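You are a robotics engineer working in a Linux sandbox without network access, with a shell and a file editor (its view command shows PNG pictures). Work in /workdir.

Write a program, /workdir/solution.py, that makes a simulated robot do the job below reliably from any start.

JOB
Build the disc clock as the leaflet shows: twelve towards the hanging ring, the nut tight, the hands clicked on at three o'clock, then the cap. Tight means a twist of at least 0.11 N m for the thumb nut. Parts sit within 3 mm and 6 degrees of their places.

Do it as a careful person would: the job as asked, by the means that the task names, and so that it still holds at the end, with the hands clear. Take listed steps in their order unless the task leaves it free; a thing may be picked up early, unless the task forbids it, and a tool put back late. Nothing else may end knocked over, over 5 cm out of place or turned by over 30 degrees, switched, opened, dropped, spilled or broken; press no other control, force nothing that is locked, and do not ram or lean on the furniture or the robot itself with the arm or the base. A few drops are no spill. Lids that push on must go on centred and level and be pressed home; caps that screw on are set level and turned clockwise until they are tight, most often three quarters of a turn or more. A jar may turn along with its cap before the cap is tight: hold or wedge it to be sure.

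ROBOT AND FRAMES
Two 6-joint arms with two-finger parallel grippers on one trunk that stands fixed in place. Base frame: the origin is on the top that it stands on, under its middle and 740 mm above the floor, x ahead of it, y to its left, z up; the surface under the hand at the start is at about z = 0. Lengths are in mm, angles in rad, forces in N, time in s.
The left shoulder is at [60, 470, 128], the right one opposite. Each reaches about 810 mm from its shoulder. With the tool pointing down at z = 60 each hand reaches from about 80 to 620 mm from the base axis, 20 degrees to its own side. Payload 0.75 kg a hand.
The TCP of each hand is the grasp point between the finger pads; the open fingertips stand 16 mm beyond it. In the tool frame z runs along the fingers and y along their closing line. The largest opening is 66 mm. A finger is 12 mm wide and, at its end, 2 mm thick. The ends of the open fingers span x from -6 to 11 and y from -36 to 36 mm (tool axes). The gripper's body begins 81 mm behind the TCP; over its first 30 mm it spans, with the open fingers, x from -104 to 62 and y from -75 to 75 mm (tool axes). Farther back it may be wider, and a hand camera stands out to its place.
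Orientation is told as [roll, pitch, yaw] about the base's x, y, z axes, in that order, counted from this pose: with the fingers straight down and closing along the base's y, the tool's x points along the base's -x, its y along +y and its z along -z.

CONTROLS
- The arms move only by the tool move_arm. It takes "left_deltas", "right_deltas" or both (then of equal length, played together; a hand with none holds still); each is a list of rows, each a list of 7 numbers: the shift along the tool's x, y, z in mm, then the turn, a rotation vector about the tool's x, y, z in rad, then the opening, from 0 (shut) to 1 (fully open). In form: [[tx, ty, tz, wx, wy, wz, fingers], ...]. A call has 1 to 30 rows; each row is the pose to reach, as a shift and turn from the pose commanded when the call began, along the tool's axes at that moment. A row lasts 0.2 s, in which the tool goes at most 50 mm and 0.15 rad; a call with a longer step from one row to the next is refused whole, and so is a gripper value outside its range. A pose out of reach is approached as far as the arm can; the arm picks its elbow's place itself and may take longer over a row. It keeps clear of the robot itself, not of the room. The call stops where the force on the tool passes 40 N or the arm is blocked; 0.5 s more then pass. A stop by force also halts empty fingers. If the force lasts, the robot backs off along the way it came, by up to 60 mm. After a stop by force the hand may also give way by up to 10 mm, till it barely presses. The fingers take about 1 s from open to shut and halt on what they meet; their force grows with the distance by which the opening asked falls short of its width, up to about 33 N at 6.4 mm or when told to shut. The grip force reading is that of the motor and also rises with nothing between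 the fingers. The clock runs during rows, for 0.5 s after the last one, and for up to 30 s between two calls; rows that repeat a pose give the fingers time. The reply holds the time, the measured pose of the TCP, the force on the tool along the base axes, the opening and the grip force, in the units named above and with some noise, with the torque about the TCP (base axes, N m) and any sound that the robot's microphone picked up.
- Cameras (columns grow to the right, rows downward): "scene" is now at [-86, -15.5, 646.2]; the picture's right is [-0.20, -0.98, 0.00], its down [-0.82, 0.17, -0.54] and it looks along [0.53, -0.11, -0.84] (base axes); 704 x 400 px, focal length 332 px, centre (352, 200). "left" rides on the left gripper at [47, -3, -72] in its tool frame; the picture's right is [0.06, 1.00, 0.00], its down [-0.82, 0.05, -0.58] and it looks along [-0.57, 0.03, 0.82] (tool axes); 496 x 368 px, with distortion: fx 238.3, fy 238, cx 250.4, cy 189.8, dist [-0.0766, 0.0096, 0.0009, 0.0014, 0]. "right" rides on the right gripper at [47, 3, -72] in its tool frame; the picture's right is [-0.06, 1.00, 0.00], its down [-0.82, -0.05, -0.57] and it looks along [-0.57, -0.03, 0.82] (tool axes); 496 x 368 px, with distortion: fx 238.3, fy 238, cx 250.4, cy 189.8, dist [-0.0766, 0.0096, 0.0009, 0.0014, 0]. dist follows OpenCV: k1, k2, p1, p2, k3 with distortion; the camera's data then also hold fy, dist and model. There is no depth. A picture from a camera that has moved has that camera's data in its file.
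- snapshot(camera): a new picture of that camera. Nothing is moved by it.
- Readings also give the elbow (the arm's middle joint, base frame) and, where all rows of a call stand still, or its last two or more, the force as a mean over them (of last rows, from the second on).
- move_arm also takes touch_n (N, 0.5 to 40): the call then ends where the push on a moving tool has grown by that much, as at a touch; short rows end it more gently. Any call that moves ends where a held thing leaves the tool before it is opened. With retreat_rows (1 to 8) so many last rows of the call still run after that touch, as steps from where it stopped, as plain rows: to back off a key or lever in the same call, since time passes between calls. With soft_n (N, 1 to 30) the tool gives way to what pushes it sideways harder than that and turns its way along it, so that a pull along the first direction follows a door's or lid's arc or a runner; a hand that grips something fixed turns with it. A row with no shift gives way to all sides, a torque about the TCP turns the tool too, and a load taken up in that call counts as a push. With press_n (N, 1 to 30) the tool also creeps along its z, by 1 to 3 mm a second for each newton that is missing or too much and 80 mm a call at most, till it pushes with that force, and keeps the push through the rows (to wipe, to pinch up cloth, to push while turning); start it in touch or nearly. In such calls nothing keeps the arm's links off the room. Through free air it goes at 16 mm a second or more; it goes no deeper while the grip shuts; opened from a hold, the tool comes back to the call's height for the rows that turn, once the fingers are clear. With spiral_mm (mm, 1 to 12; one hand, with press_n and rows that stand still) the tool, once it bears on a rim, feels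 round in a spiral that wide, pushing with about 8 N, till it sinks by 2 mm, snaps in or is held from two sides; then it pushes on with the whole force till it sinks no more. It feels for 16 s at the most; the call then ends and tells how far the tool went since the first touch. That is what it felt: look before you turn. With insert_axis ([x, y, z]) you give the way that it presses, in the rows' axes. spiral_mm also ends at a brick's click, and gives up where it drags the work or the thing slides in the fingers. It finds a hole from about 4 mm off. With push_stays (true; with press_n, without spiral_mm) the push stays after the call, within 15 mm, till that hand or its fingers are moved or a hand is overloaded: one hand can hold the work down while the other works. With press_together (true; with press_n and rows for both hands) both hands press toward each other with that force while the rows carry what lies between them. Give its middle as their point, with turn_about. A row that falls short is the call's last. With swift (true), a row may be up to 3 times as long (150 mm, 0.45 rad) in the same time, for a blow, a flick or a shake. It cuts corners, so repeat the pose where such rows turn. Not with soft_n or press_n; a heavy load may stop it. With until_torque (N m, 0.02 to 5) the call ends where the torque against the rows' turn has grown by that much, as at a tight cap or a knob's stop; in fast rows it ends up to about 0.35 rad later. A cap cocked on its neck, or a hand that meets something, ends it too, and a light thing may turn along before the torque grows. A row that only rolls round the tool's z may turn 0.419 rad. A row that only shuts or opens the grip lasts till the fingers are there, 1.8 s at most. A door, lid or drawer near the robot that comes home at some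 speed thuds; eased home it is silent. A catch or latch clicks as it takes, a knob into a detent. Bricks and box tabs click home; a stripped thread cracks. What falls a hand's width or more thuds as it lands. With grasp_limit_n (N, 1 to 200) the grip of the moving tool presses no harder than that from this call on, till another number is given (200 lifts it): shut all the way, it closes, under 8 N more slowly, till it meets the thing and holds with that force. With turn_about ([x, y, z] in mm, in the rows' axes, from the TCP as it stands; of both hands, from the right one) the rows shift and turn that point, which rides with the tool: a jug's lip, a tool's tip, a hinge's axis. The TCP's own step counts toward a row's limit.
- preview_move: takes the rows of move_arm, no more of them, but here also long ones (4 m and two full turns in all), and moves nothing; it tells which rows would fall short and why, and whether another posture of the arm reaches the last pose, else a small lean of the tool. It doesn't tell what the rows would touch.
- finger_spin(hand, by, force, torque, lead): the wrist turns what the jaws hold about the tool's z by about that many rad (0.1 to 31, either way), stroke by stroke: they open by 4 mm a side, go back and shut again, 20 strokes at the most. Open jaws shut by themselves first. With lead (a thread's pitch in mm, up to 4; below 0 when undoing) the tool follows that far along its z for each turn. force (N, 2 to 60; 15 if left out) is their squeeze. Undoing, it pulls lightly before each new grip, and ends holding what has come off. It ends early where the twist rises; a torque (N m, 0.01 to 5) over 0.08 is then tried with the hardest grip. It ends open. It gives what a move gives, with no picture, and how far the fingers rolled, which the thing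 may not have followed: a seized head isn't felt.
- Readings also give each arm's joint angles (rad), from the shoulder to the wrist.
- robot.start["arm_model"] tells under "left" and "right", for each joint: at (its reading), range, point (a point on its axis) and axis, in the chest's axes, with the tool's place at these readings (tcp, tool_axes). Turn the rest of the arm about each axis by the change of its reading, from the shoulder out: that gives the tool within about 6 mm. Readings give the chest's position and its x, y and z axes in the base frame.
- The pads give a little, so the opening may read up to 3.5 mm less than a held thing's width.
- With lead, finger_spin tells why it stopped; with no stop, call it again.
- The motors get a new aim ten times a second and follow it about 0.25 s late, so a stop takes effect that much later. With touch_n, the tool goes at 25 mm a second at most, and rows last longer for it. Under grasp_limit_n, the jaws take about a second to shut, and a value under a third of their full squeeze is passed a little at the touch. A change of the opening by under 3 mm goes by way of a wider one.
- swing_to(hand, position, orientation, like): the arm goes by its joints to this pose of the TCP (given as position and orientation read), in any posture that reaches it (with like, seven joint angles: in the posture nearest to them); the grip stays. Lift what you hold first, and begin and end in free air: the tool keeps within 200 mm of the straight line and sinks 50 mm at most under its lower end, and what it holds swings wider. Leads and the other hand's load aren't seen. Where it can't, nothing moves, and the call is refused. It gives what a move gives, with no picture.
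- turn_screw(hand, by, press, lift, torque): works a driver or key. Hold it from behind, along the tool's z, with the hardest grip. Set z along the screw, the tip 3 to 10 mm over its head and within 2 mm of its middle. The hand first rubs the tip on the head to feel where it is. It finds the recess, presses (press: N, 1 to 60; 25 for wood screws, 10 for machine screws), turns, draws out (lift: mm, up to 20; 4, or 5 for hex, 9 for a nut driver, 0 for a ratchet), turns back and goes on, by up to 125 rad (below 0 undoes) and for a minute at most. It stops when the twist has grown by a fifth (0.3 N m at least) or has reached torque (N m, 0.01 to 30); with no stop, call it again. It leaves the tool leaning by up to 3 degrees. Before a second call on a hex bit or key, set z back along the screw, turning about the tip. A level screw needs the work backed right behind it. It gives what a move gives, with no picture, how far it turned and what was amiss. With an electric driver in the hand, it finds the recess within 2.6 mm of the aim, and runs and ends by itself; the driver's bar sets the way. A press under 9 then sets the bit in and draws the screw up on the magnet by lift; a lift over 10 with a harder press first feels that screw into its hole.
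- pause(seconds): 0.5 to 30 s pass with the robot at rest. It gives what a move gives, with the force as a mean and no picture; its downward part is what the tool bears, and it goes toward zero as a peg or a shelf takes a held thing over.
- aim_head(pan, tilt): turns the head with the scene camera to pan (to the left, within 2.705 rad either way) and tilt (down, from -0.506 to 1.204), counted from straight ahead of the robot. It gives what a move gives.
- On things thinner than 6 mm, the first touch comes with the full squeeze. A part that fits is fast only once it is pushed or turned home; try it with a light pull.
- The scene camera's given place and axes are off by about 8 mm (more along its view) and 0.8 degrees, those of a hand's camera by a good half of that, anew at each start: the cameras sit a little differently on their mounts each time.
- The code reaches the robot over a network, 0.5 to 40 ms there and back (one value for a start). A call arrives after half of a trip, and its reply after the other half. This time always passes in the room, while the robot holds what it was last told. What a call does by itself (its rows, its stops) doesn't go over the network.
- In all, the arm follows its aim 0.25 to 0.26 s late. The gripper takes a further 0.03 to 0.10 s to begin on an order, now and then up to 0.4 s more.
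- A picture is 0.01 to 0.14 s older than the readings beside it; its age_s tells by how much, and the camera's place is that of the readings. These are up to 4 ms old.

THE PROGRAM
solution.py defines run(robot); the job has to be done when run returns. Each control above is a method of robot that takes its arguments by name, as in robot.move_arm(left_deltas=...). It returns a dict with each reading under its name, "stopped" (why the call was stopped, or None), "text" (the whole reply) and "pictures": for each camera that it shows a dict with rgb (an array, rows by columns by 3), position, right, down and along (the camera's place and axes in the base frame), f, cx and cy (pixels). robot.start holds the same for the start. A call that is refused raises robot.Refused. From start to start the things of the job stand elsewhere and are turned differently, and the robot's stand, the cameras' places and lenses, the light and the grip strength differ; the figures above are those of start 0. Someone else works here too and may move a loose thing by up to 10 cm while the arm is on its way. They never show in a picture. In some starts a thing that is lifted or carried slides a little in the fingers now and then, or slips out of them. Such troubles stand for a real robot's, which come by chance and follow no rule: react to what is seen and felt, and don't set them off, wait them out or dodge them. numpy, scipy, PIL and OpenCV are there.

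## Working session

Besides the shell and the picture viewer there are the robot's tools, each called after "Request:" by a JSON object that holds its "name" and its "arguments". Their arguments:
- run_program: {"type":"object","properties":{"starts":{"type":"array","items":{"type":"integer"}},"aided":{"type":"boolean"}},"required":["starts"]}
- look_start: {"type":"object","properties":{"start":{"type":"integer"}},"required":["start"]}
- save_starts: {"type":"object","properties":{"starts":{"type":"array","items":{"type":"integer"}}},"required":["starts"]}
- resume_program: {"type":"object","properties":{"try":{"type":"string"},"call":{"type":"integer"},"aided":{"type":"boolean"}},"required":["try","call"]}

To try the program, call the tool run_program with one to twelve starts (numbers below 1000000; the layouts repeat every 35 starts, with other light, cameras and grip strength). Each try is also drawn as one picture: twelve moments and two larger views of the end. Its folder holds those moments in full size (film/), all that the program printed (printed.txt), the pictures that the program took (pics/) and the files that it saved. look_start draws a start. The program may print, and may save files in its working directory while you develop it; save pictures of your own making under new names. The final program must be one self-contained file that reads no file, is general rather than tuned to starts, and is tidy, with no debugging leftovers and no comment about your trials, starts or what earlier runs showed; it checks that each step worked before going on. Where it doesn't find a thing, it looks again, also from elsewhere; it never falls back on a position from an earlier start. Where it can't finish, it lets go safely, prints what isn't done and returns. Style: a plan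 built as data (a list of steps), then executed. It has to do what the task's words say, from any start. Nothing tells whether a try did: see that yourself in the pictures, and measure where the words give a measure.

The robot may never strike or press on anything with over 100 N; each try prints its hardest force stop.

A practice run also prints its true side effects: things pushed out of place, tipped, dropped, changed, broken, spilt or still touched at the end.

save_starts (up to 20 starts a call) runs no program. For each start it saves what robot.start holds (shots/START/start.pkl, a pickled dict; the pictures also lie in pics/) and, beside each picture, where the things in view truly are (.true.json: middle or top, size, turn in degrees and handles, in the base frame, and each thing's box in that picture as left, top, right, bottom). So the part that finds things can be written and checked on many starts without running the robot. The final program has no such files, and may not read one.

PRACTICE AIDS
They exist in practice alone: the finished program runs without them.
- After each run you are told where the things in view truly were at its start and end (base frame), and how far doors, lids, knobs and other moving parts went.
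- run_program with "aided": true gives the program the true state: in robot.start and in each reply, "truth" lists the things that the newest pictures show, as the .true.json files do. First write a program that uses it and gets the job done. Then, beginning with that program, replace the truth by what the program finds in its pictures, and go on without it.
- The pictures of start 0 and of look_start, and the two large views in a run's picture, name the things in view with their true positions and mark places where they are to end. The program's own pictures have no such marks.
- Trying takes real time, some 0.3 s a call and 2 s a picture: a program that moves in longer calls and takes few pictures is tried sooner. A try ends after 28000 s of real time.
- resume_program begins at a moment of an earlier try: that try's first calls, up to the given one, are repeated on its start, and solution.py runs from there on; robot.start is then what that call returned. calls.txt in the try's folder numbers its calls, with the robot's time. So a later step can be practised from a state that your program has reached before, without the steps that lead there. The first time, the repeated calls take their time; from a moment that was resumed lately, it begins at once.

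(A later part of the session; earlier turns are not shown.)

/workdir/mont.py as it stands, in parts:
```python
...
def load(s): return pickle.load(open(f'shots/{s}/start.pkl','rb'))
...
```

View /workdir/tmp/leaf.png

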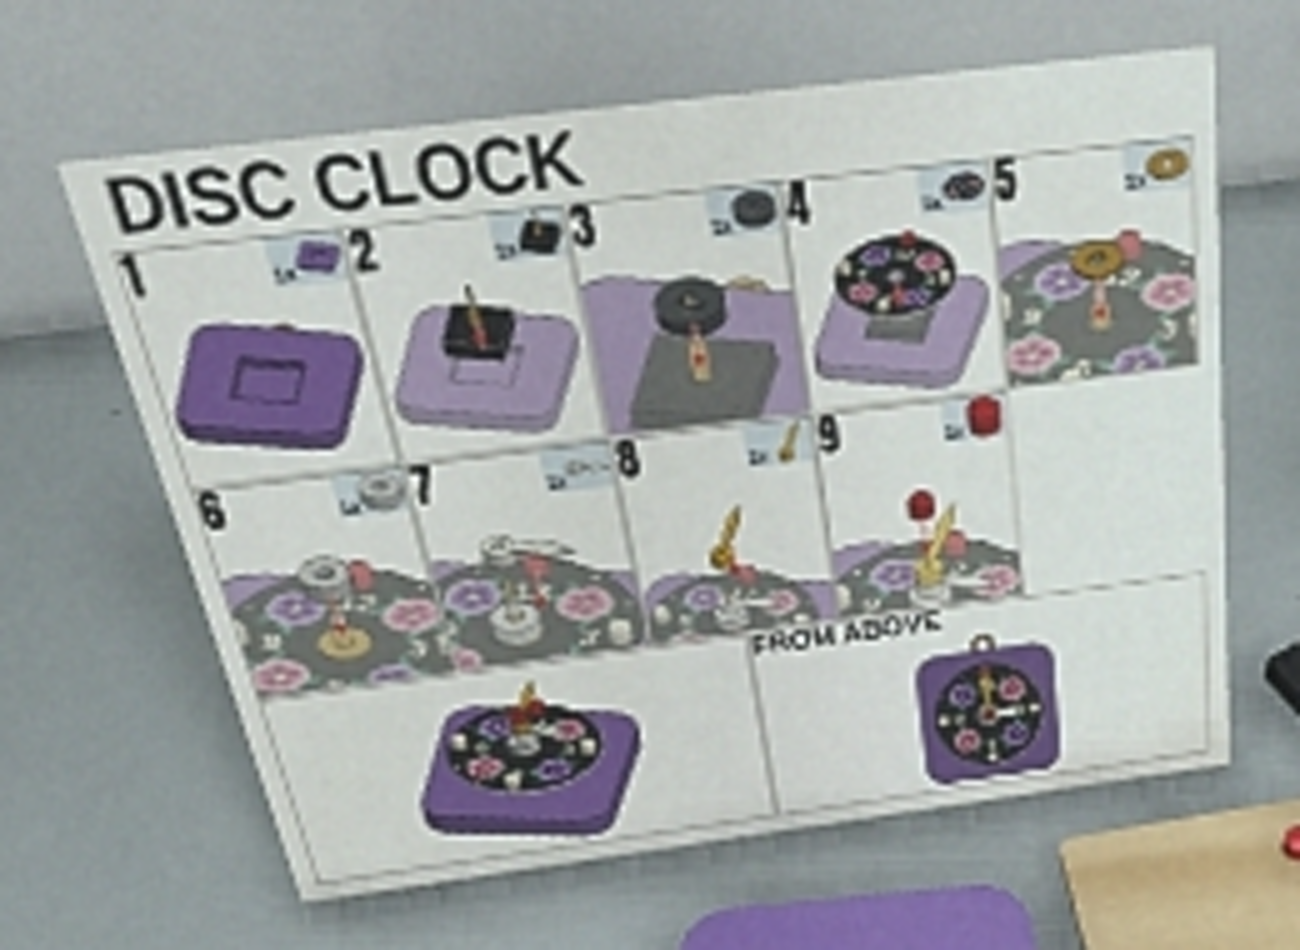

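View /workdir/tmp/parts.png

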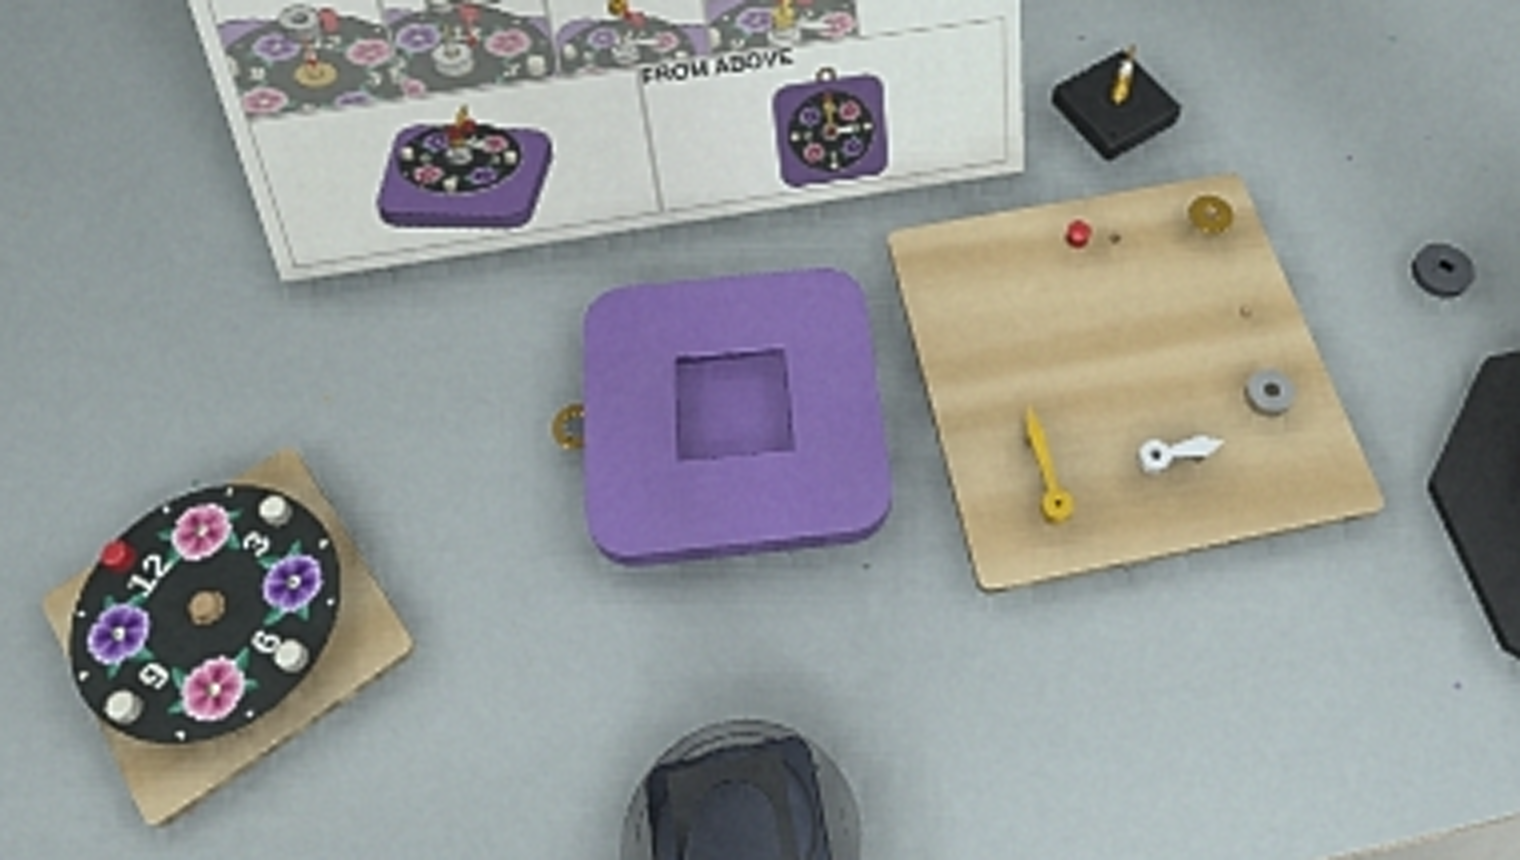

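View /workdir/tmp/m0.png

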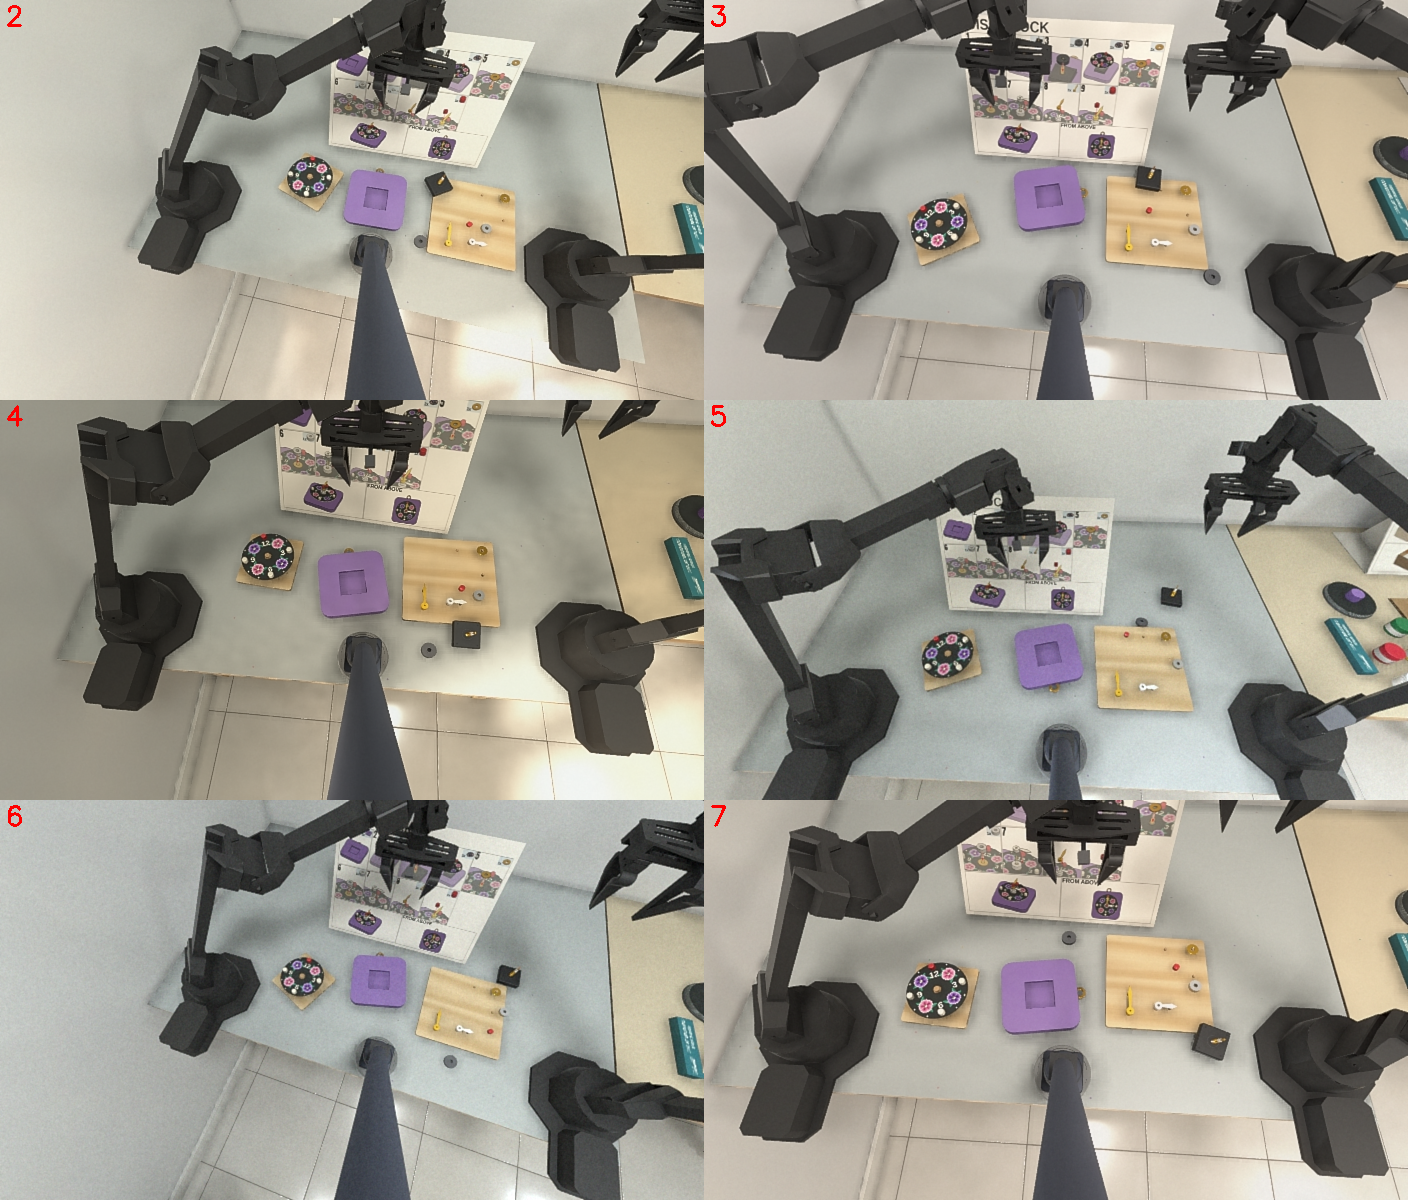

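```bash
cd /workdir; cat > tab.py <<'E'
import json,glob,pickle
names=['clock plaque','clock movement','rubber spacer','painted dial','dial rest','brass washer','thumb nut','hour hand','minute hand','centre cap','clock parts board','clock leaflet']
T={}
for s in range(35):
    d={}
    for c in ['scene','left','right']:
        for t in json.load(open(f'shots/{s}/pics/000_{c}.true.json'))['things']: d[t['name']]=t
    T[s]=d
allnames=set(n for d in T.values() for n in d); print(allnames)
for grp in (names[:5],names[5:10]):
  print(grp)
  for s in range(35):
    r=f'{s:2d} '
    for n in grp:
        t=T[s].get(n)
        r+= (f"|{t['centre'][0]:4.0f},{t['centre'][1]:4.0f},{t['centre'][2]:2.0f} y{t['yaw']:4.0f}"+(f" t{t['tilt']}" if t['tilt'] else '')) if t else '| --- '
    print(r)
for s in range(35):
    d=pickle.load(open(f'shots/{s}/start.pkl','rb'))
    print(s,[(T[s][n]['centre'][:2],T[s][n]['yaw']) for n in names[10:] if n in T[s]],d['left_position'],d['right_position'],d['head pan, tilt'], d['pictures']['scene']['f'])
for n in names: print(n,set(tuple(T[s][n]['size']) for s in T if n in T[s]))
E
python3 tab.py
```

```text
{'brush box', 'painted dial', 'hour hand', 'clock parts board', 'clock movement', 'centre cap', 'thumb nut', 'clock plaque', 'rubber spacer', 'minute hand', 'clock leaflet', 'brass washer', 'dial rest'}
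['clock plaque', 'clock movement', 'rubber spacer', 'painted dial', 'dial rest']
 0 | 211, -20,10 y  -5| 364,-285,31 y-158| 219,-431, 5 y -90| 150, 224,35 y -39| 150, 224,18 y -64
 1 | 161,  51,10 y-179| 386,-234,31 y-112|  81,-215,10 y-131 t20| 174, 235,35 y -80| 174, 235,18 y-105
 2 | 156,  12,10 y -88| 221,-143,40 y  33|  61,-116, 5 y  11| 166, 192,35 y -84| 166, 192,18 y-109
 3 | 234,  45,10 y-167| 297,-176,40 y  -7|  80,-297, 5 y 105| 139, 279,35 y -35| 139, 279,18 y -60
 4 | 177,  36,10 y -79|  65,-214,35 y 179 t11|  31,-138, 5 y -83| 212, 232,35 y -70| 212, 232,18 y -95
 5 | 205,  35,10 y 104| 405,-303,31 y  79| 318,-207, 9 y-130 t17| 198, 274,35 y -44| 198, 274,18 y -69
 6 | 219,  54,10 y -77| 337,-292,31 y 177|  54,-179, 5 y  48| 149, 254,35 y -91| 149, 254,18 y-116
 7 | 158,  44,10 y-172|  76,-279,36 y -19 t10| 299,   0, 5 y  26| 149, 252,35 y -69| 149, 252,18 y -94
 8 | 181,  34,10 y -84| 281,-113,40 y-108| 367,-266, 5 y  79| 139, 235,35 y -38| 139, 235,18 y -63
 9 | 154,  47,10 y   6| 380,-283,31 y 104| 135,-278,14 y -46| 172, 260,35 y -65| 172, 260,18 y -90
10 | 183,  46,10 y -85| 131,-265,40 y -77| 290,-142,14 y  19| 194, 238,35 y -50| 194, 238,18 y -75
11 | 228,  39,10 y-166|  91,-299,38 y -54 t13| 325,-188, 5 y 176| 180, 242,35 y -58| 180, 242,18 y -83
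12 | 216, -10,10 y 178|  58,-190,35 y-153 t8| 107,-352,10 y   0 t19| 152, 225,35 y -66| 152, 225,18 y -91
13 | 208,  36,10 y -77|  43,-160,31 y 150| 226,-359, 5 y  -6| 187, 228,35 y -66| 187, 228,18 y -91
14 | 235,  55,10 y  90| 270,-362,31 y -62| 365,-289, 5 y  27| 158, 270,35 y -84| 158, 270,18 y-109
15 | 205,  46,10 y -19| 379,-268,31 y 140| 199,-339, 5 y -46| 167, 244,35 y -61| 167, 244,18 y -86
16 | 182,  39,10 y 178| 110,-307,37 y -54 t11| 258,-169,14 y-147| 139, 251,35 y -56| 139, 251,18 y -81
17 | 210, 100,10 y -80| 324,-298,31 y 106| 132, -32,14 y -54| 163, 290,35 y -81| 163, 290,18 y-106
18 | 160,  20,10 y -92|  47,-277,40 y -57|  33, -77,12 y 112 t29| 103, 226,35 y -82| --- 
19 | 197,  55,10 y -69|  46,-140,31 y  21| 295,-186,14 y 162| 150, 263,35 y -54| 150, 263,18 y -79
20 | 180,  40,10 y-100| 337,-279,31 y-173| 240,-334, 5 y-111| 135, 270,35 y -68| 135, 270,18 y -93
21 | 206,  93,10 y 101| 255,-121,40 y  39| 337,-169, 5 y 132| 163, 302,35 y -55| 163, 302,18 y -80
22 | 164, -10,10 y -91| 275,-140,40 y -23|  39,-212, 5 y-124| 124, 207,35 y -70| 124, 207,18 y -95
23 | 167,  51,10 y -78| 319,-317,31 y  -9| 131, -75,12 y -31 t29|  94, 262,35 y -58|  94, 262,18 y -83
24 | 188,  36,10 y 108|  68,-249,36 y 116 t9| 292,-363, 5 y-124| 168, 243,35 y -70| 168, 243,18 y -95
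25 | 187,  46,10 y 175| 235,-109,40 y -27| 163,-301,10 y -16 t21| 133, 255,35 y -44| 133, 255,18 y -69
26 | 218, 109,10 y-174| 289,-111,40 y  84| 336,-201, 5 y -32| 192, 321,35 y -53| 192, 321,18 y -78
27 | 169,  19,10 y -98| 199,-140,40 y  80| 298,-253, 5 y  97| 139, 205,35 y -69| 139, 205,18 y -94
28 | 191,  -4,10 y 125| 375,-308,31 y 117| 115,-335,14 y  -7| 198, 206,35 y -74| 198, 206,18 y -99
29 | 216,  52,10 y -93| 224,-129,40 y  93| 178,-305, 9 y-177 t17| 199, 264,35 y -54| 199, 264,18 y -79
30 | 196,  48,10 y  -4|  75,-227,37 y 156 t11| 336,-276, 5 y 177| 136, 237,35 y -45| 136, 237,18 y -70
31 | 173,  98,10 y -81|  67,-136,36 y 150 t9|  89,-279, 5 y-125| 149, 317,35 y -33| 149, 317,18 y -58
32 | 180,  21,10 y -88| 290,-138,40 y-177|  70,-130, 5 y -97| 199, 282,35 y -91| 199, 282,18 y-116
33 | 212,  63,10 y -91| 295, -86,40 y-179| 172,-356, 5 y  86| 189, 274,35 y -56| 189, 274,18 y -81
34 | 168,  46,10 y   7|  14,-251,35 y 170 t9| 188,-324, 5 y  20|  88, 265,35 y -37|  88, 265,18 y -62
['brass washer', 'thumb nut', 'hour hand', 'minute hand', 'centre cap']
 0 | 273,-310,18 y -90| 163,-303,14 y   6| 138,-244,21 y -90| 147,-175,21 y -90| 277,-234,15 y -91
 1 | 273,-260,18 y -90| 191,-286,14 y  46| 138,-194,21 y -90| 147,-125,21 y -90| 282,-167,15 y 162
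 2 | 215,-315,18 y -90| 125,-270,14 y 130|  81,-248,21 y -90|  90,-179,21 y -90| 127,-229,15 y -25
 3 | 273,-260,18 y -90| 177,-269,14 y  29| 138,-194,21 y -90| 147,-125,21 y -90| 216,-174,15 y-120
 4 | 273,-260,18 y -90| 160,-246,14 y-160| 138,-194,21 y -90| 147,-125,21 y -90| 175,-210,15 y  10
 5 | 273,-260,18 y -90| 200,-275,14 y -48| 138,-194,21 y -90| 147,-125,21 y -90| 276,-161,15 y 104
 6 | 273,-260,18 y -90| 222,-287,14 y-113| 138,-194,21 y -90| 147,-125,21 y -90| --- 
 7 | 278,-262,18 y -91| 194,-260,14 y -55| 144,-195,21 y -91| 153,-126,21 y -91| 236,-225,15 y 154
 8 | 273,-260,18 y -90| 188,-267,14 y  28| 138,-194,21 y -90| 147,-125,21 y -90| 203,-161,15 y-122
 9 | 273,-260,18 y -90| 230,-253,14 y -58| 138,-194,21 y -90| 147,-125,21 y -90| 276,-169,15 y  81
10 | 270,-264,18 y -97| 201,-244,14 y-132| 144,-182,21 y -97| 161,-114,21 y -97| 238,-202,15 y-120
11 | 273,-260,18 y -90| 192,-243,14 y -13| 138,-194,21 y -90| 147,-125,21 y -90| 184,-186,15 y  95
12 | 273,-310,18 y -90| 176,-273,14 y 125| 138,-244,21 y -90| 147,-175,21 y -90| 209,-221,15 y-103
13 | 273,-260,18 y -90| 156,-269,14 y -76| 138,-194,21 y -90| 147,-125,21 y -90| 232,-187,15 y-132
14 | 272,-238,18 y -85| 213,-243,14 y -85| 133,-183,21 y -85| 136,-113,21 y -85| 201,-195,15 y-162
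15 | 273,-260,18 y -90| 210,-245,14 y  14| 138,-194,21 y -90| 147,-125,21 y -90| 191,-164,15 y-166
16 | 273,-260,18 y -90| 182,-278,14 y  41| 138,-194,21 y -90| 147,-125,21 y -90| 182,-195,15 y-144
17 | 273,-210,18 y -90| 213,-210,14 y -90| 138,-144,21 y -90| 147, -75,21 y -90| --- 
18 | 218,-254,18 y -89| 140,-266,14 y -88|  82,-189,21 y -89|  90,-120,21 y -89| 174,-211,15 y -72
19 | 273,-260,18 y -90| 213,-260,14 y -90| 138,-194,21 y -90| 147,-125,21 y -90| 241,-212,15 y 150
20 | 273,-260,18 y -90| 163,-269,14 y  58| 138,-194,21 y -90| 147,-125,21 y -90| 231,-185,15 y -99
21 | 273,-210,18 y -90| 177,-235,14 y -64| 138,-144,21 y -90| 147, -75,21 y -90| 174,-178,15 y-121
22 | 273,-310,18 y -90| 213,-310,14 y -90| 138,-244,21 y -90| 147,-175,21 y -90| --- 
23 | 223,-260,18 y -90| 104,-294,12 y-170 t49|  88,-194,21 y -90|  97,-125,21 y -90| 116,-205,15 y  18
24 | 273,-260,18 y -90| 168,-289,14 y   9| 138,-194,21 y -90| 147,-125,21 y -90| 263,-187,15 y  39
25 | 273,-260,18 y -90| 216,-284,14 y -55| 138,-194,21 y -90| 147,-125,21 y -90| 213,-220,15 y 119
26 | 273,-210,18 y -90| 213,-210,14 y -90| 138,-144,21 y -90| 147, -75,21 y -90| --- 
27 | 218,-314,18 y -93| 168,-338,14 y -81|  86,-242,21 y -93|  98,-173,21 y -93| --- 
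28 | 273,-310,18 y -90| 182,-318,14 y -94| 138,-244,21 y -90| 147,-175,21 y -90| 205,-216,15 y-113
29 | 273,-260,18 y -90| 213,-260,14 y -90| 138,-194,21 y -90| 147,-125,21 y -90| --- 
30 | 273,-260,18 y -90| 186,-255,14 y 118| 138,-194,21 y -90| 147,-125,21 y -90| 243,-185,15 y -92
31 | 273,-210,18 y -90| 213,-210,14 y -90| 138,-144,21 y -90| 147, -75,21 y -90| --- 
32 | 273,-260,18 y -90| 228,-286,14 y -76| 138,-194,21 y -90| 147,-125,21 y -90| 202,-237,15 y 129
33 | 285,-232,18 y -85| 188,-209,14 y-171| 145,-178,21 y -85| 148,-108,21 y -85| 178,-168,15 y 120
34 | 223,-260,18 y -90| 125,-269,14 y-165|  88,-194,21 y -90|  97,-125,21 y -90| 150,-215,15 y-126
0 [([198.0, -235.0], -90.0), ([431.0, -10.0], -91.0)] [395.5, 469.9, 242.3] [380.4, -390.5, 248.3] [-0.206, 0.997] 331.9
1 [([198.0, -185.0], -90.0), ([433.0, 48.0], -92.0)] [335.2, 108.5, 214.2] [327.8, -259.9, 263.4] [0.222, 1.136] 322.4
2 [([141.0, -239.0], -90.0), ([389.0, -34.0], -89.0)] [288.0, -0.2, 212.2] [375.0, -407.7, 293.3] [0.213, 1.189] 256.6
3 [([198.0, -185.0], -90.0), ([438.0, 40.0], -90.0)] [328.4, 129.7, 214.4] [341.8, -239.6, 216.2] [0.089, 1.105] 303.8
4 [([198.0, -185.0], -90.0), ([437.0, 15.0], -95.0)] [287.0, 16.1, 212.1] [405.0, -367.7, 238.7] [0.099, 1.201] 297.9
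5 [([198.0, -185.0], -90.0), ([435.0, 105.0], -90.0)] [338.3, 98.5, 214.3] [392.8, -327.3, 268.5] [0.047, 0.935] 280.8
6 [([198.0, -185.0], -90.0), ([438.0, 40.0], -90.0)] [349.3, 48.6, 213.2] [300.4, -292.2, 323.8] [0.323, 1.199] 246.0
7 [([204.0, -186.0], -91.0), ([439.0, 21.0], -91.0)] [287.6, -2.3, 212.9] [280.3, -215.9, 326.3] [0.063, 1.201] 327.7
8 [([198.0, -185.0], -90.0), ([438.0, 40.0], -90.0)] [331.7, 120.2, 214.4] [291.9, -200.0, 278.7] [-0.028, 0.942] 242.9
9 [([198.0, -185.0], -90.0), ([440.0, 4.0], -89.0)] [340.0, 92.2, 214.0] [357.9, -213.8, 215.7] [-0.176, 1.026] 300.2
10 [([205.0, -180.0], -97.0), ([443.0, 39.0], -91.0)] [349.0, 45.1, 211.9] [307.0, -284.7, 283.9] [0.012, 1.155] 284.3
11 [([198.0, -185.0], -90.0), ([444.0, 111.0], -88.0)] [287.6, 11.3, 213.2] [335.3, -321.0, 314.7] [-0.103, 1.014] 292.4
12 [([198.0, -235.0], -90.0), ([433.0, 6.0], -88.0)] [286.4, 21.5, 213.4] [397.3, -349.7, 270.8] [0.122, 1.108] 254.3
13 [([198.0, -185.0], -90.0), ([430.0, 88.0], -87.0)] [286.8, 30.3, 262.0] [292.8, -198.5, 308.8] [-0.082, 1.201] 325.8
14 [([192.0, -169.0], -85.0), ([433.0, 20.0], -90.0)] [351.8, 29.2, 212.6] [302.0, -289.4, 271.7] [-0.044, 1.201] 330.4
15 [([198.0, -185.0], -90.0), ([437.0, 56.0], -88.0)] [347.0, 57.9, 213.0] [283.9, -211.9, 289.5] [0.002, 0.909] 240.1
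16 [([198.0, -185.0], -90.0), ([439.0, 120.0], -87.0)] [286.7, -8.7, 212.7] [268.0, -232.0, 315.3] [-0.232, 1.201] 303.7
17 [([198.0, -135.0], -90.0), ([444.0, -9.0], -91.0)] [375.1, 183.1, 214.7] [361.7, -207.9, 215.6] [0.038, 1.112] 282.4
18 [([142.0, -180.0], -89.0)] [395.9, 468.9, 283.8] [258.8, -380.8, 291.3] [0.328, 1.201] 239.1
19 [([198.0, -185.0], -90.0), ([441.0, 58.0], -92.0)] [341.4, 86.7, 213.7] [298.5, -189.2, 282.6] [0.33, 1.183] 320.7
20 [([198.0, -185.0], -90.0), ([426.0, 0.0], -91.0)] [344.7, 71.3, 213.3] [296.7, -192.9, 284.2] [0.162, 1.157] 300.7
21 [([198.0, -135.0], -90.0), ([438.0, 90.0], -90.0)] [325.5, 137.1, 215.1] [338.8, -94.1, 214.7] [0.091, 1.117] 292.7
22 [([198.0, -235.0], -90.0), ([435.0, -32.0], -91.0)] [287.3, 15.1, 212.6] [303.8, -393.6, 301.8] [-0.009, 1.133] 275.4
23 [([148.0, -185.0], -90.0), ([394.0, 30.0], -86.0)] [350.7, 31.1, 213.2] [373.6, -382.0, 259.9] [-0.035, 1.1] 325.6
24 [([198.0, -185.0], -90.0), ([441.0, 66.0], -93.0)] [348.9, 51.3, 213.5] [321.9, -266.7, 266.4] [-0.168, 1.166] 329.0
25 [([198.0, -185.0], -90.0), ([435.0, 7.0], -90.0)] [281.3, 62.3, 266.9] [315.1, -159.5, 256.5] [0.072, 1.155] 255.2
26 [([198.0, -135.0], -90.0), ([444.0, 62.0], -87.0)] [301.6, 185.7, 258.2] [342.6, -79.2, 213.7] [0.091, 1.072] 250.7
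27 [([147.0, -235.0], -93.0), ([383.0, 25.0], -92.0)] [287.2, 0.1, 212.7] [293.3, -348.6, 306.8] [-0.04, 1.201] 278.9
28 [([198.0, -235.0], -90.0), ([437.0, 86.0], -86.0)] [287.5, 11.8, 213.3] [266.9, -232.2, 325.9] [-0.195, 1.093] 309.5
29 [([198.0, -185.0], -90.0), ([425.0, 26.0], -91.0)] [344.8, 70.4, 212.3] [367.8, -195.9, 214.2] [0.183, 1.201] 268.4
30 [([198.0, -185.0], -90.0), ([423.0, 128.0], -92.0)] [346.5, 62.6, 212.9] [330.5, -326.5, 289.3] [-0.131, 1.201] 315.8
31 [([198.0, -135.0], -90.0), ([439.0, 15.0], -84.0)] [321.2, 146.4, 213.9] [331.3, -121.0, 214.0] [0.112, 1.201] 260.3
32 [([198.0, -185.0], -90.0), ([444.0, 52.0], -92.0)] [341.2, 92.4, 247.2] [304.2, -179.1, 276.4] [0.232, 1.066] 297.9
33 [([204.0, -164.0], -85.0), ([444.0, 35.0], -88.0)] [328.8, 129.7, 248.3] [317.1, -153.6, 214.4] [0.122, 0.967] 300.8
34 [([148.0, -185.0], -90.0), ([386.0, 5.0], -93.0)] [395.5, 472.2, 247.8] [411.2, -383.2, 254.7] [-0.044, 1.155] 327.2
clock plaque {(150.0, 168.0, 20.0)}
clock movement {(56.0, 56.0, 61.0)}
rubber spacer {(32.0, 32.0, 9.0)}
painted dial {(120.0, 120.0, 11.0)}
dial rest {(130.0, 130.0, 36.0)}
brass washer {(25.0, 25.0, 2.0)}
thumb nut {(24.0, 24.0, 9.0)}
hour hand {(44.0, 15.0, 8.0)}
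minute hand {(15.0, 62.0, 8.0)}
centre cap {(13.0, 13.0, 11.0)}
clock parts board {(210.0, 210.0, 23.0)}
clock leaflet {(420.0, 193.0, 265.0)}
```

```bash
cd /workdir; cat > mont2.py <<'E'
import pickle, numpy as np, cv2, sys
def load(s): return pickle.load(open(f'shots/{s}/start.pkl','rb'))
def topview(p,z=10,x0=-60,x1=460,y0=-480,y1=420,sc=0.8):
    xs=np.arange(x1,x0,-1/sc); ys=np.arange(y1,y0,-1/sc)
    Y,X=np.meshgrid(ys,xs)
    P=np.stack([X,Y,np.full_like(X,z)],-1)-p['position']
    u=P@p['right']/(P@p['along'])*p['f']+p['cx']; v=P@p['down']/(P@p['along'])*p['f']+p['cy']
    return cv2.remap(p['rgb'],u.astype('f4'),v.astype('f4'),cv2.INTER_CUBIC)
if __name__=='__main__':
    ss=[int(a) for a in sys.argv[2:]]
    ims=[]
    for s in ss:
        im=topview(load(s)['pictures']['scene'],sc=0.7)[:,:,::-1].copy()
        cv2.putText(im,str(s),(5,25),0,0.9,(0,0,255),2)
        ims.append(im)
    while len(ims)%3: ims.append(ims[0]*0)
    cv2.imwrite(sys.argv[1],np.vstack([np.hstack(ims[i:i+3]) for i in range(0,len(ims),3)]))
E
python3 mont2.py tmp/m1.png 9 10 11 12 16 17 18 22 23 25 27 34
```

```text
(no output)
```

View /workdir/tmp/m1.png

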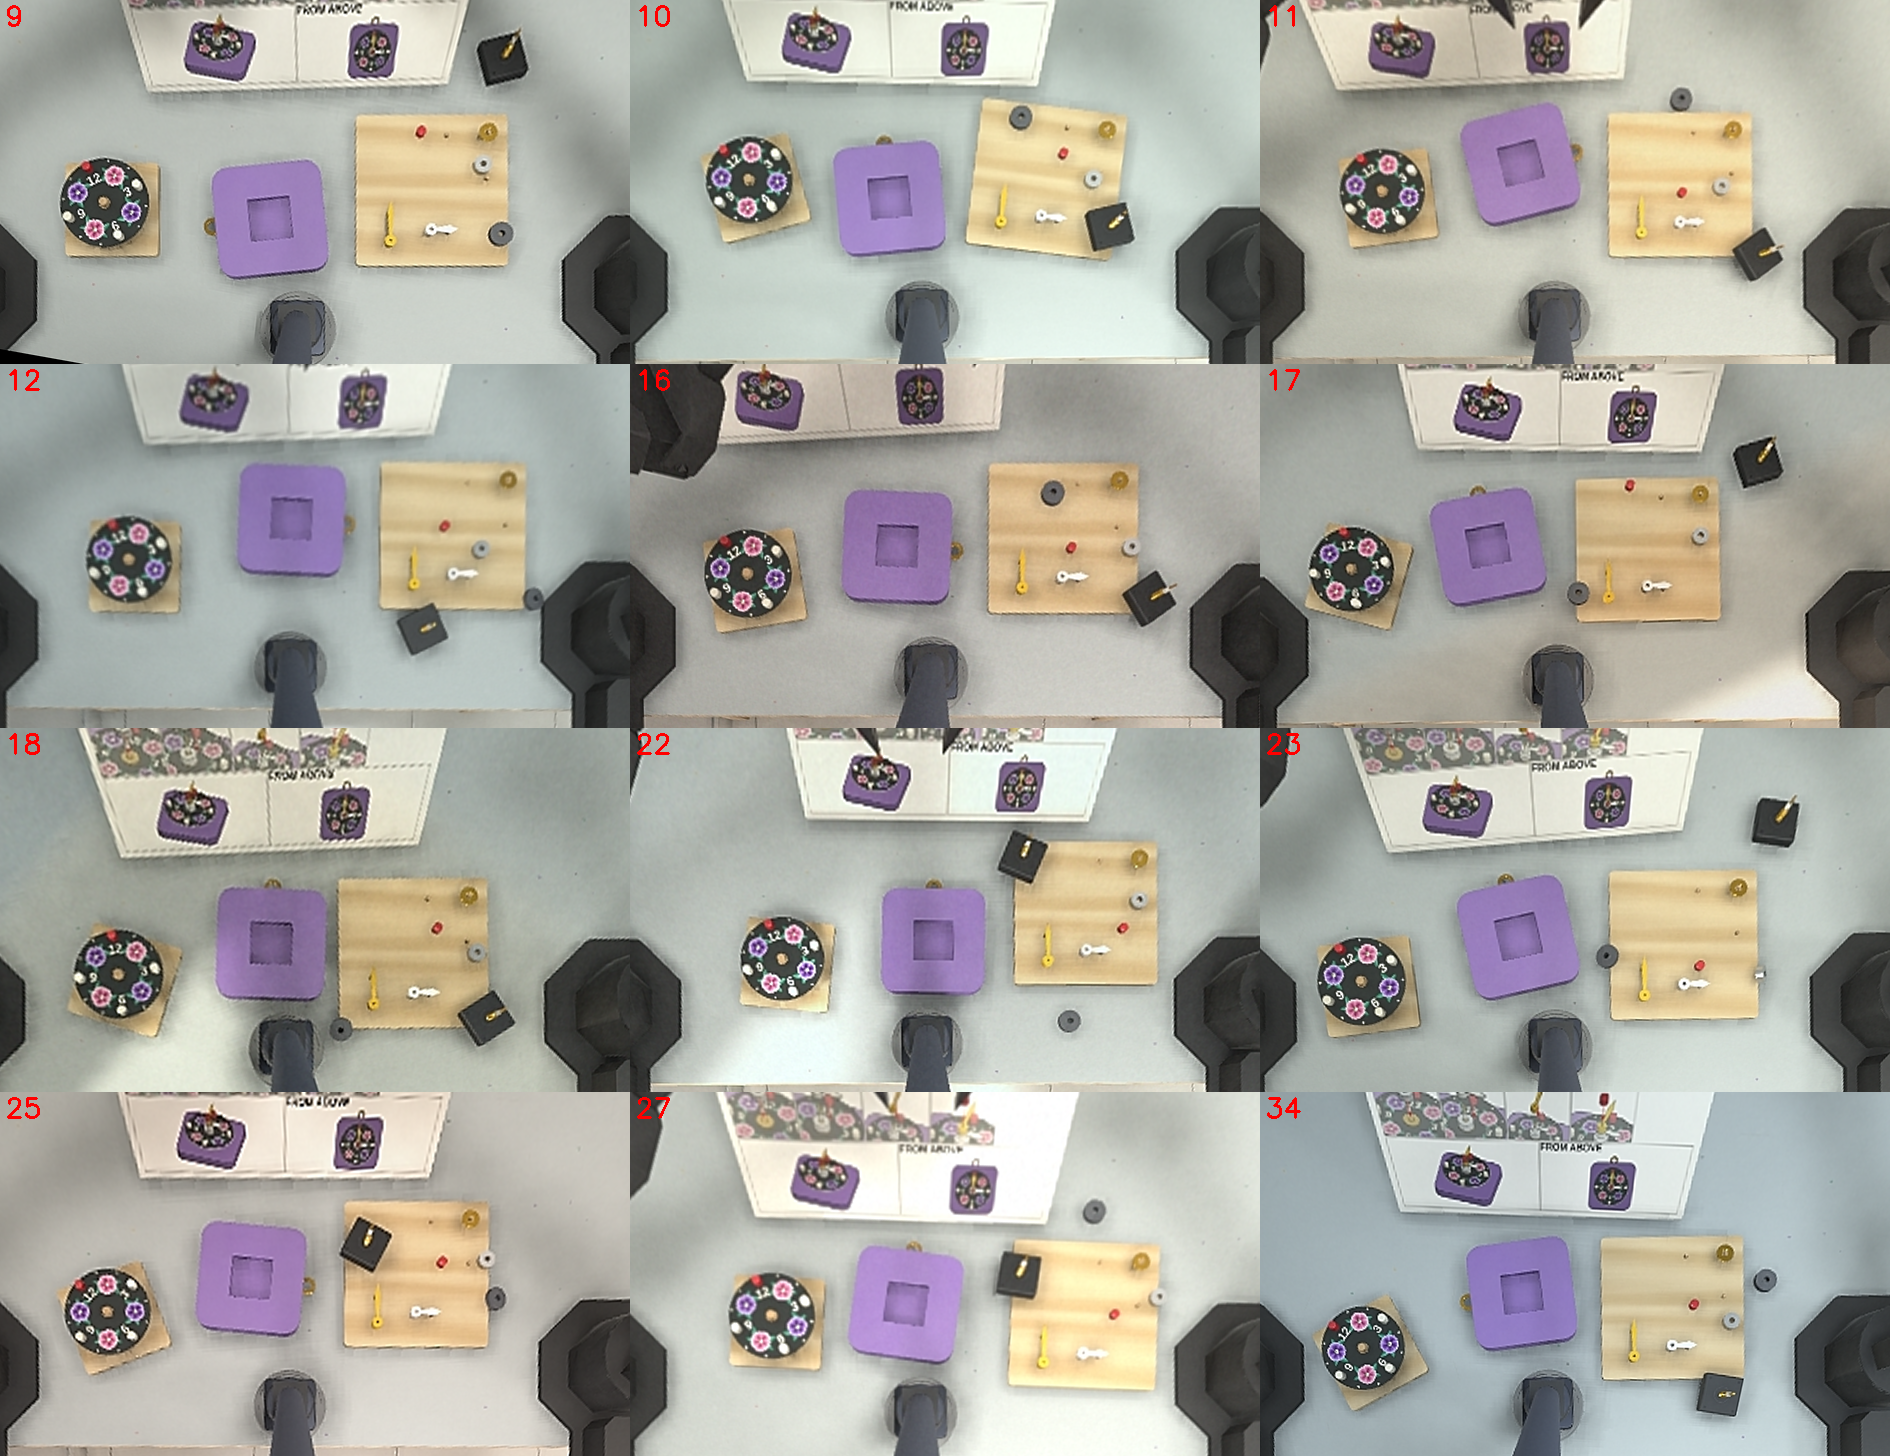

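```bash
cd /workdir; cat > solution.py <<'E'
import numpy as np, pickle, os, time, sys
from scipy.spatial.transform import Rotation as Rot
R0=np.diag([-1.,1,-1])
def Rof(o): return Rot.from_euler('xyz',o).as_matrix()@R0
LOG=[]
def run(robot):
    print(os.getcwd(), os.listdir('.'), os.path.exists('/workdir/tab.py'), sys.version, [a for a in dir(robot) if not a.startswith('__')])
    S={'r':robot.start}
    def go(h,p,o,g=1,tag=''):
        r=S['r']; P=np.array(r[h+'_position']); R=Rof(r[h+'_orientation'])
        d=R.T@(np.array(p)-P); w=Rot.from_matrix(R.T@Rof(o)).as_rotvec()
        n=int(max(np.linalg.norm(d)/30,np.linalg.norm(w)/0.12))+1
        rows=[list(np.r_[d*(i+1)/n,w*(i+1)/n,g]) for i in range(n)]
        t=time.time()
        r=robot.move_arm(**{h+'_deltas':rows}); S['r']=r
        print(tag,h,'goal',p,o,'->',r[h+'_position'],r[h+'_orientation'],r[h+'_ft_force'],r['stopped'],r['clock'],list(r['pictures'].keys()),round(time.time()-t,2))
        return r
    def snap(h,tag):
        t=time.time()
        r=robot.snapshot(camera=h); print('snap',tag,list(r.keys()),round(time.time()-t,2))
        LOG.append((tag,{k:(v if k!='pictures' else {c:dict(p) for c,p in v.items()}) for k,v in r.items()},{k:v for k,v in S['r'].items() if k!='pictures'}))
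        return r
    T={t['name']:np.array(t['centre']) for t in robot.start['truth']['things']} if isinstance(robot.start['truth'],dict) else {t['name']:np.array(t['centre']) for t in robot.start['truth']}
    print(robot.start['truth'])
    r=go('right',[300,-330,200],[0,0,0]); print(r['text'])
    for name,h,dz in [('clock movement','right',60),('rubber spacer','right',40),('brass washer','right',30),('thumb nut','right',30),('centre cap','right',30),('hour hand','right',30),('minute hand','right',30),('clock plaque','right',50)]:
        c=T[name]
        yaw=0 if name!='rubber spacer' else 1.0
        go(h,[c[0],c[1],130],[0,0,yaw]); go(h,[c[0],c[1],c[2]+dz],[0,0,yaw],tag=name); r=snap(h,name)
        p=S['r'][h+'_position']; go(h,[p[0],p[1],130],[0,0,yaw])
    print(r['text'])
    go('right',[250,-250,200],[0,0,0])
    c=T['painted dial']
    go('left',[c[0],c[1],160],[0,0,0]); snap('left','dial hi')
    go('left',[c[0],c[1],80],[0,0,0]); snap('left','dial')
    go('left',[c[0]+60,c[1]+60,110],[0,0,-0.5]);
    snap('scene','scene')
    pickle.dump(LOG,open('log.pkl','wb'))
E
```

```text
(no output)
```

Request:
{"name": "run_program", "arguments": {"starts": [0], "aided": true}}

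```text
start 0: the program ran to its end; ended at 41 s after 40 calls; force stops 0; side effects: none; picture: runs/004_start0/film.png
truly, at the start (base frame, mm): clock plaque middle [211.0, -20.0, 10.0], turned -5.0 degrees; rubber spacer middle [219.0, -431.0, 5.0], turned -90.0 degrees; painted dial middle [150.0, 224.0, 35.0], turned -39.0 degrees; brass washer middle [273.0, -310.0, 18.0], turned -90.0 degrees; clock movement middle [364.0, -285.0, 31.0], turned -158.0 degrees; thumb nut middle [163.0, -303.0, 14.0], turned 6.0 degrees; hour hand middle [138.0, -244.0, 21.0], turned -90.0 degrees; minute hand middle [147.0, -175.0, 21.0], turned -90.0 degrees; centre cap middle [277.0, -234.0, 15.0], turned -91.0 degrees; clock parts board middle [198.0, -235.0, 12.0], turned -90.0 degrees; clock leaflet middle [431.0, -10.0, 133.0], turned -91.0 degrees; dial rest middle [150.0, 224.0, 18.0], turned -64.0 degrees
truly, at the end (base frame, mm): clock plaque middle [211.0, -20.0, 10.0], turned -5.0 degrees; rubber spacer middle [219.0, -431.0, 5.0], turned -90.0 degrees; painted dial middle [150.0, 224.0, 35.0], turned -39.0 degrees; brass washer middle [273.0, -310.0, 18.0], turned -90.0 degrees; clock movement middle [364.0, -285.0, 31.0], turned -158.0 degrees; thumb nut middle [163.0, -303.0, 14.0], turned 6.0 degrees; hour hand middle [138.0, -244.0, 21.0], turned -90.0 degrees; minute hand middle [147.0, -175.0, 21.0], turned -90.0 degrees; centre cap middle [277.0, -234.0, 15.0], turned -91.0 degrees; dial rest middle [150.0, 224.0, 18.0], turned -64.0 degrees; clock parts board middle [198.0, -235.0, 12.0], turned -90.0 degrees; clock leaflet middle [431.0, -10.0, 133.0], turned -91.0 degrees
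taken', 'truth', 'pictures'] 0.93
 right goal [281.8, -228.9, 130] [0, 0, 0] -> [279.8, -231.9, 117.3] [-0.021, 0.014, 0.002] [0.0, -0.1, -2.5] None 21.9 [] 1.01
 right goal [np.float64(138.0), np.float64(-244.0), 130] [0, 0, 0] -> [140.5, -241.7, 137.3] [0.012, -0.016, -0.007] [0.9, 2.2, 0.5] None 23.4 [] 1.05
hour hand right goal [np.float64(138.0), np.float64(-244.0), np.float64(51.0)] [0, 0, 0] -> [138.6, -242.6, 54.1] [0.012, -0.009, -0.005] [0.6, -0.5, 1.0] None 24.6 [] 1.22
snap hour hand ['stopped', 'text', 'taken', 'truth', 'pictures'] 0.73
 right goal [138.6, -242.6, 130] [0, 0, 0] -> [136.2, -245.6, 121.6] [-0.026, 0.012, 0.004] [-0.3, -0.4, -1.9] None 25.7 [] 0.7
 right goal [np.float64(147.0), np.float64(-175.0), 130] [0, 0, 0] -> [149.7, -177.1, 131.7] [0.007, -0.002, 0.002] [-0.5, -1.9, -1.4] None 26.9 [] 0.68
minute hand right goal [np.float64(147.0), np.float64(-175.0), np.float64(51.0)] [0, 0, 0] -> [147.6, -168.6, 57.9] [0.014, -0.005, 0.0] [0.7, 0.4, 1.3] None 28.0 [] 0.77
snap minute hand ['stopped', 'text', 'taken', 'truth', 'pictures'] 0.92
 right goal [147.6, -168.6, 130] [0, 0, 0] -> [145.8, -172.5, 120.1] [-0.026, 0.007, 0.002] [-0.3, 0.2, -2.1] None 29.2 [] 1.17
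 right goal [np.float64(211.0), np.float64(-20.0), 130] [0, 0, 0] -> [209.1, -20.6, 136.7] [0.009, 0.0, -0.003] [-0.9, -4.2, -0.1] None 30.9 [] 2.0
clock plaque right goal [np.float64(211.0), np.float64(-20.0), np.float64(60.0)] [0, 0, 0] -> [214.6, -13.9, 67.2] [0.01, -0.009, 0.0] [-0.2, 0.3, 1.2] None 32.1 [] 1.05
snap clock plaque ['stopped', 'text', 'taken', 'truth', 'pictures'] 0.98
 right goal [214.6, -13.9, 130] [0, 0, 0] -> [213.1, -18.9, 111.9] [-0.03, 0.014, 0.0] [-0.3, 0.3, -0.8] None 33.3 [] 0.83
taken
 right goal [250, -250, 200] [0, 0, 0] -> [251.8, -246.4, 208.5] [0.026, -0.003, -0.005] [2.2, 2.0, 0.4] None 35.6 [] 1.51
 left goal [np.float64(150.0), np.float64(224.0), 160] [0, 0, 0] -> [148.5, 228.6, 154.3] [0.019, -0.014, -0.004] [-1.0, 1.4, -0.5] None 38.6 [] 2.15
snap dial hi ['stopped', 'text', 'taken', 'truth', 'pictures'] 1.08
 left goal [np.float64(150.0), np.float64(224.0), 80] [0, 0, 0] -> [150.5, 219.3, 84.6] [-0.009, -0.007, 0.002] [-1.0, -0.8, 0.8] None 39.7 [] 0.83
snap dial ['stopped', 'text', 'taken', 'truth', 'pictures'] 0.83
 left goal [np.float64(210.0), np.float64(284.0), 110] [0, 0, -0.5] -> [210.1, 284.5, 105.7] [0.002, 0.012, -0.498] [1.5, -1.7, -0.6] None 41.3 [] 1.31
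snap scene ['stopped', 'text', 'taken', 'truth', 'pictures'] 1.28
```

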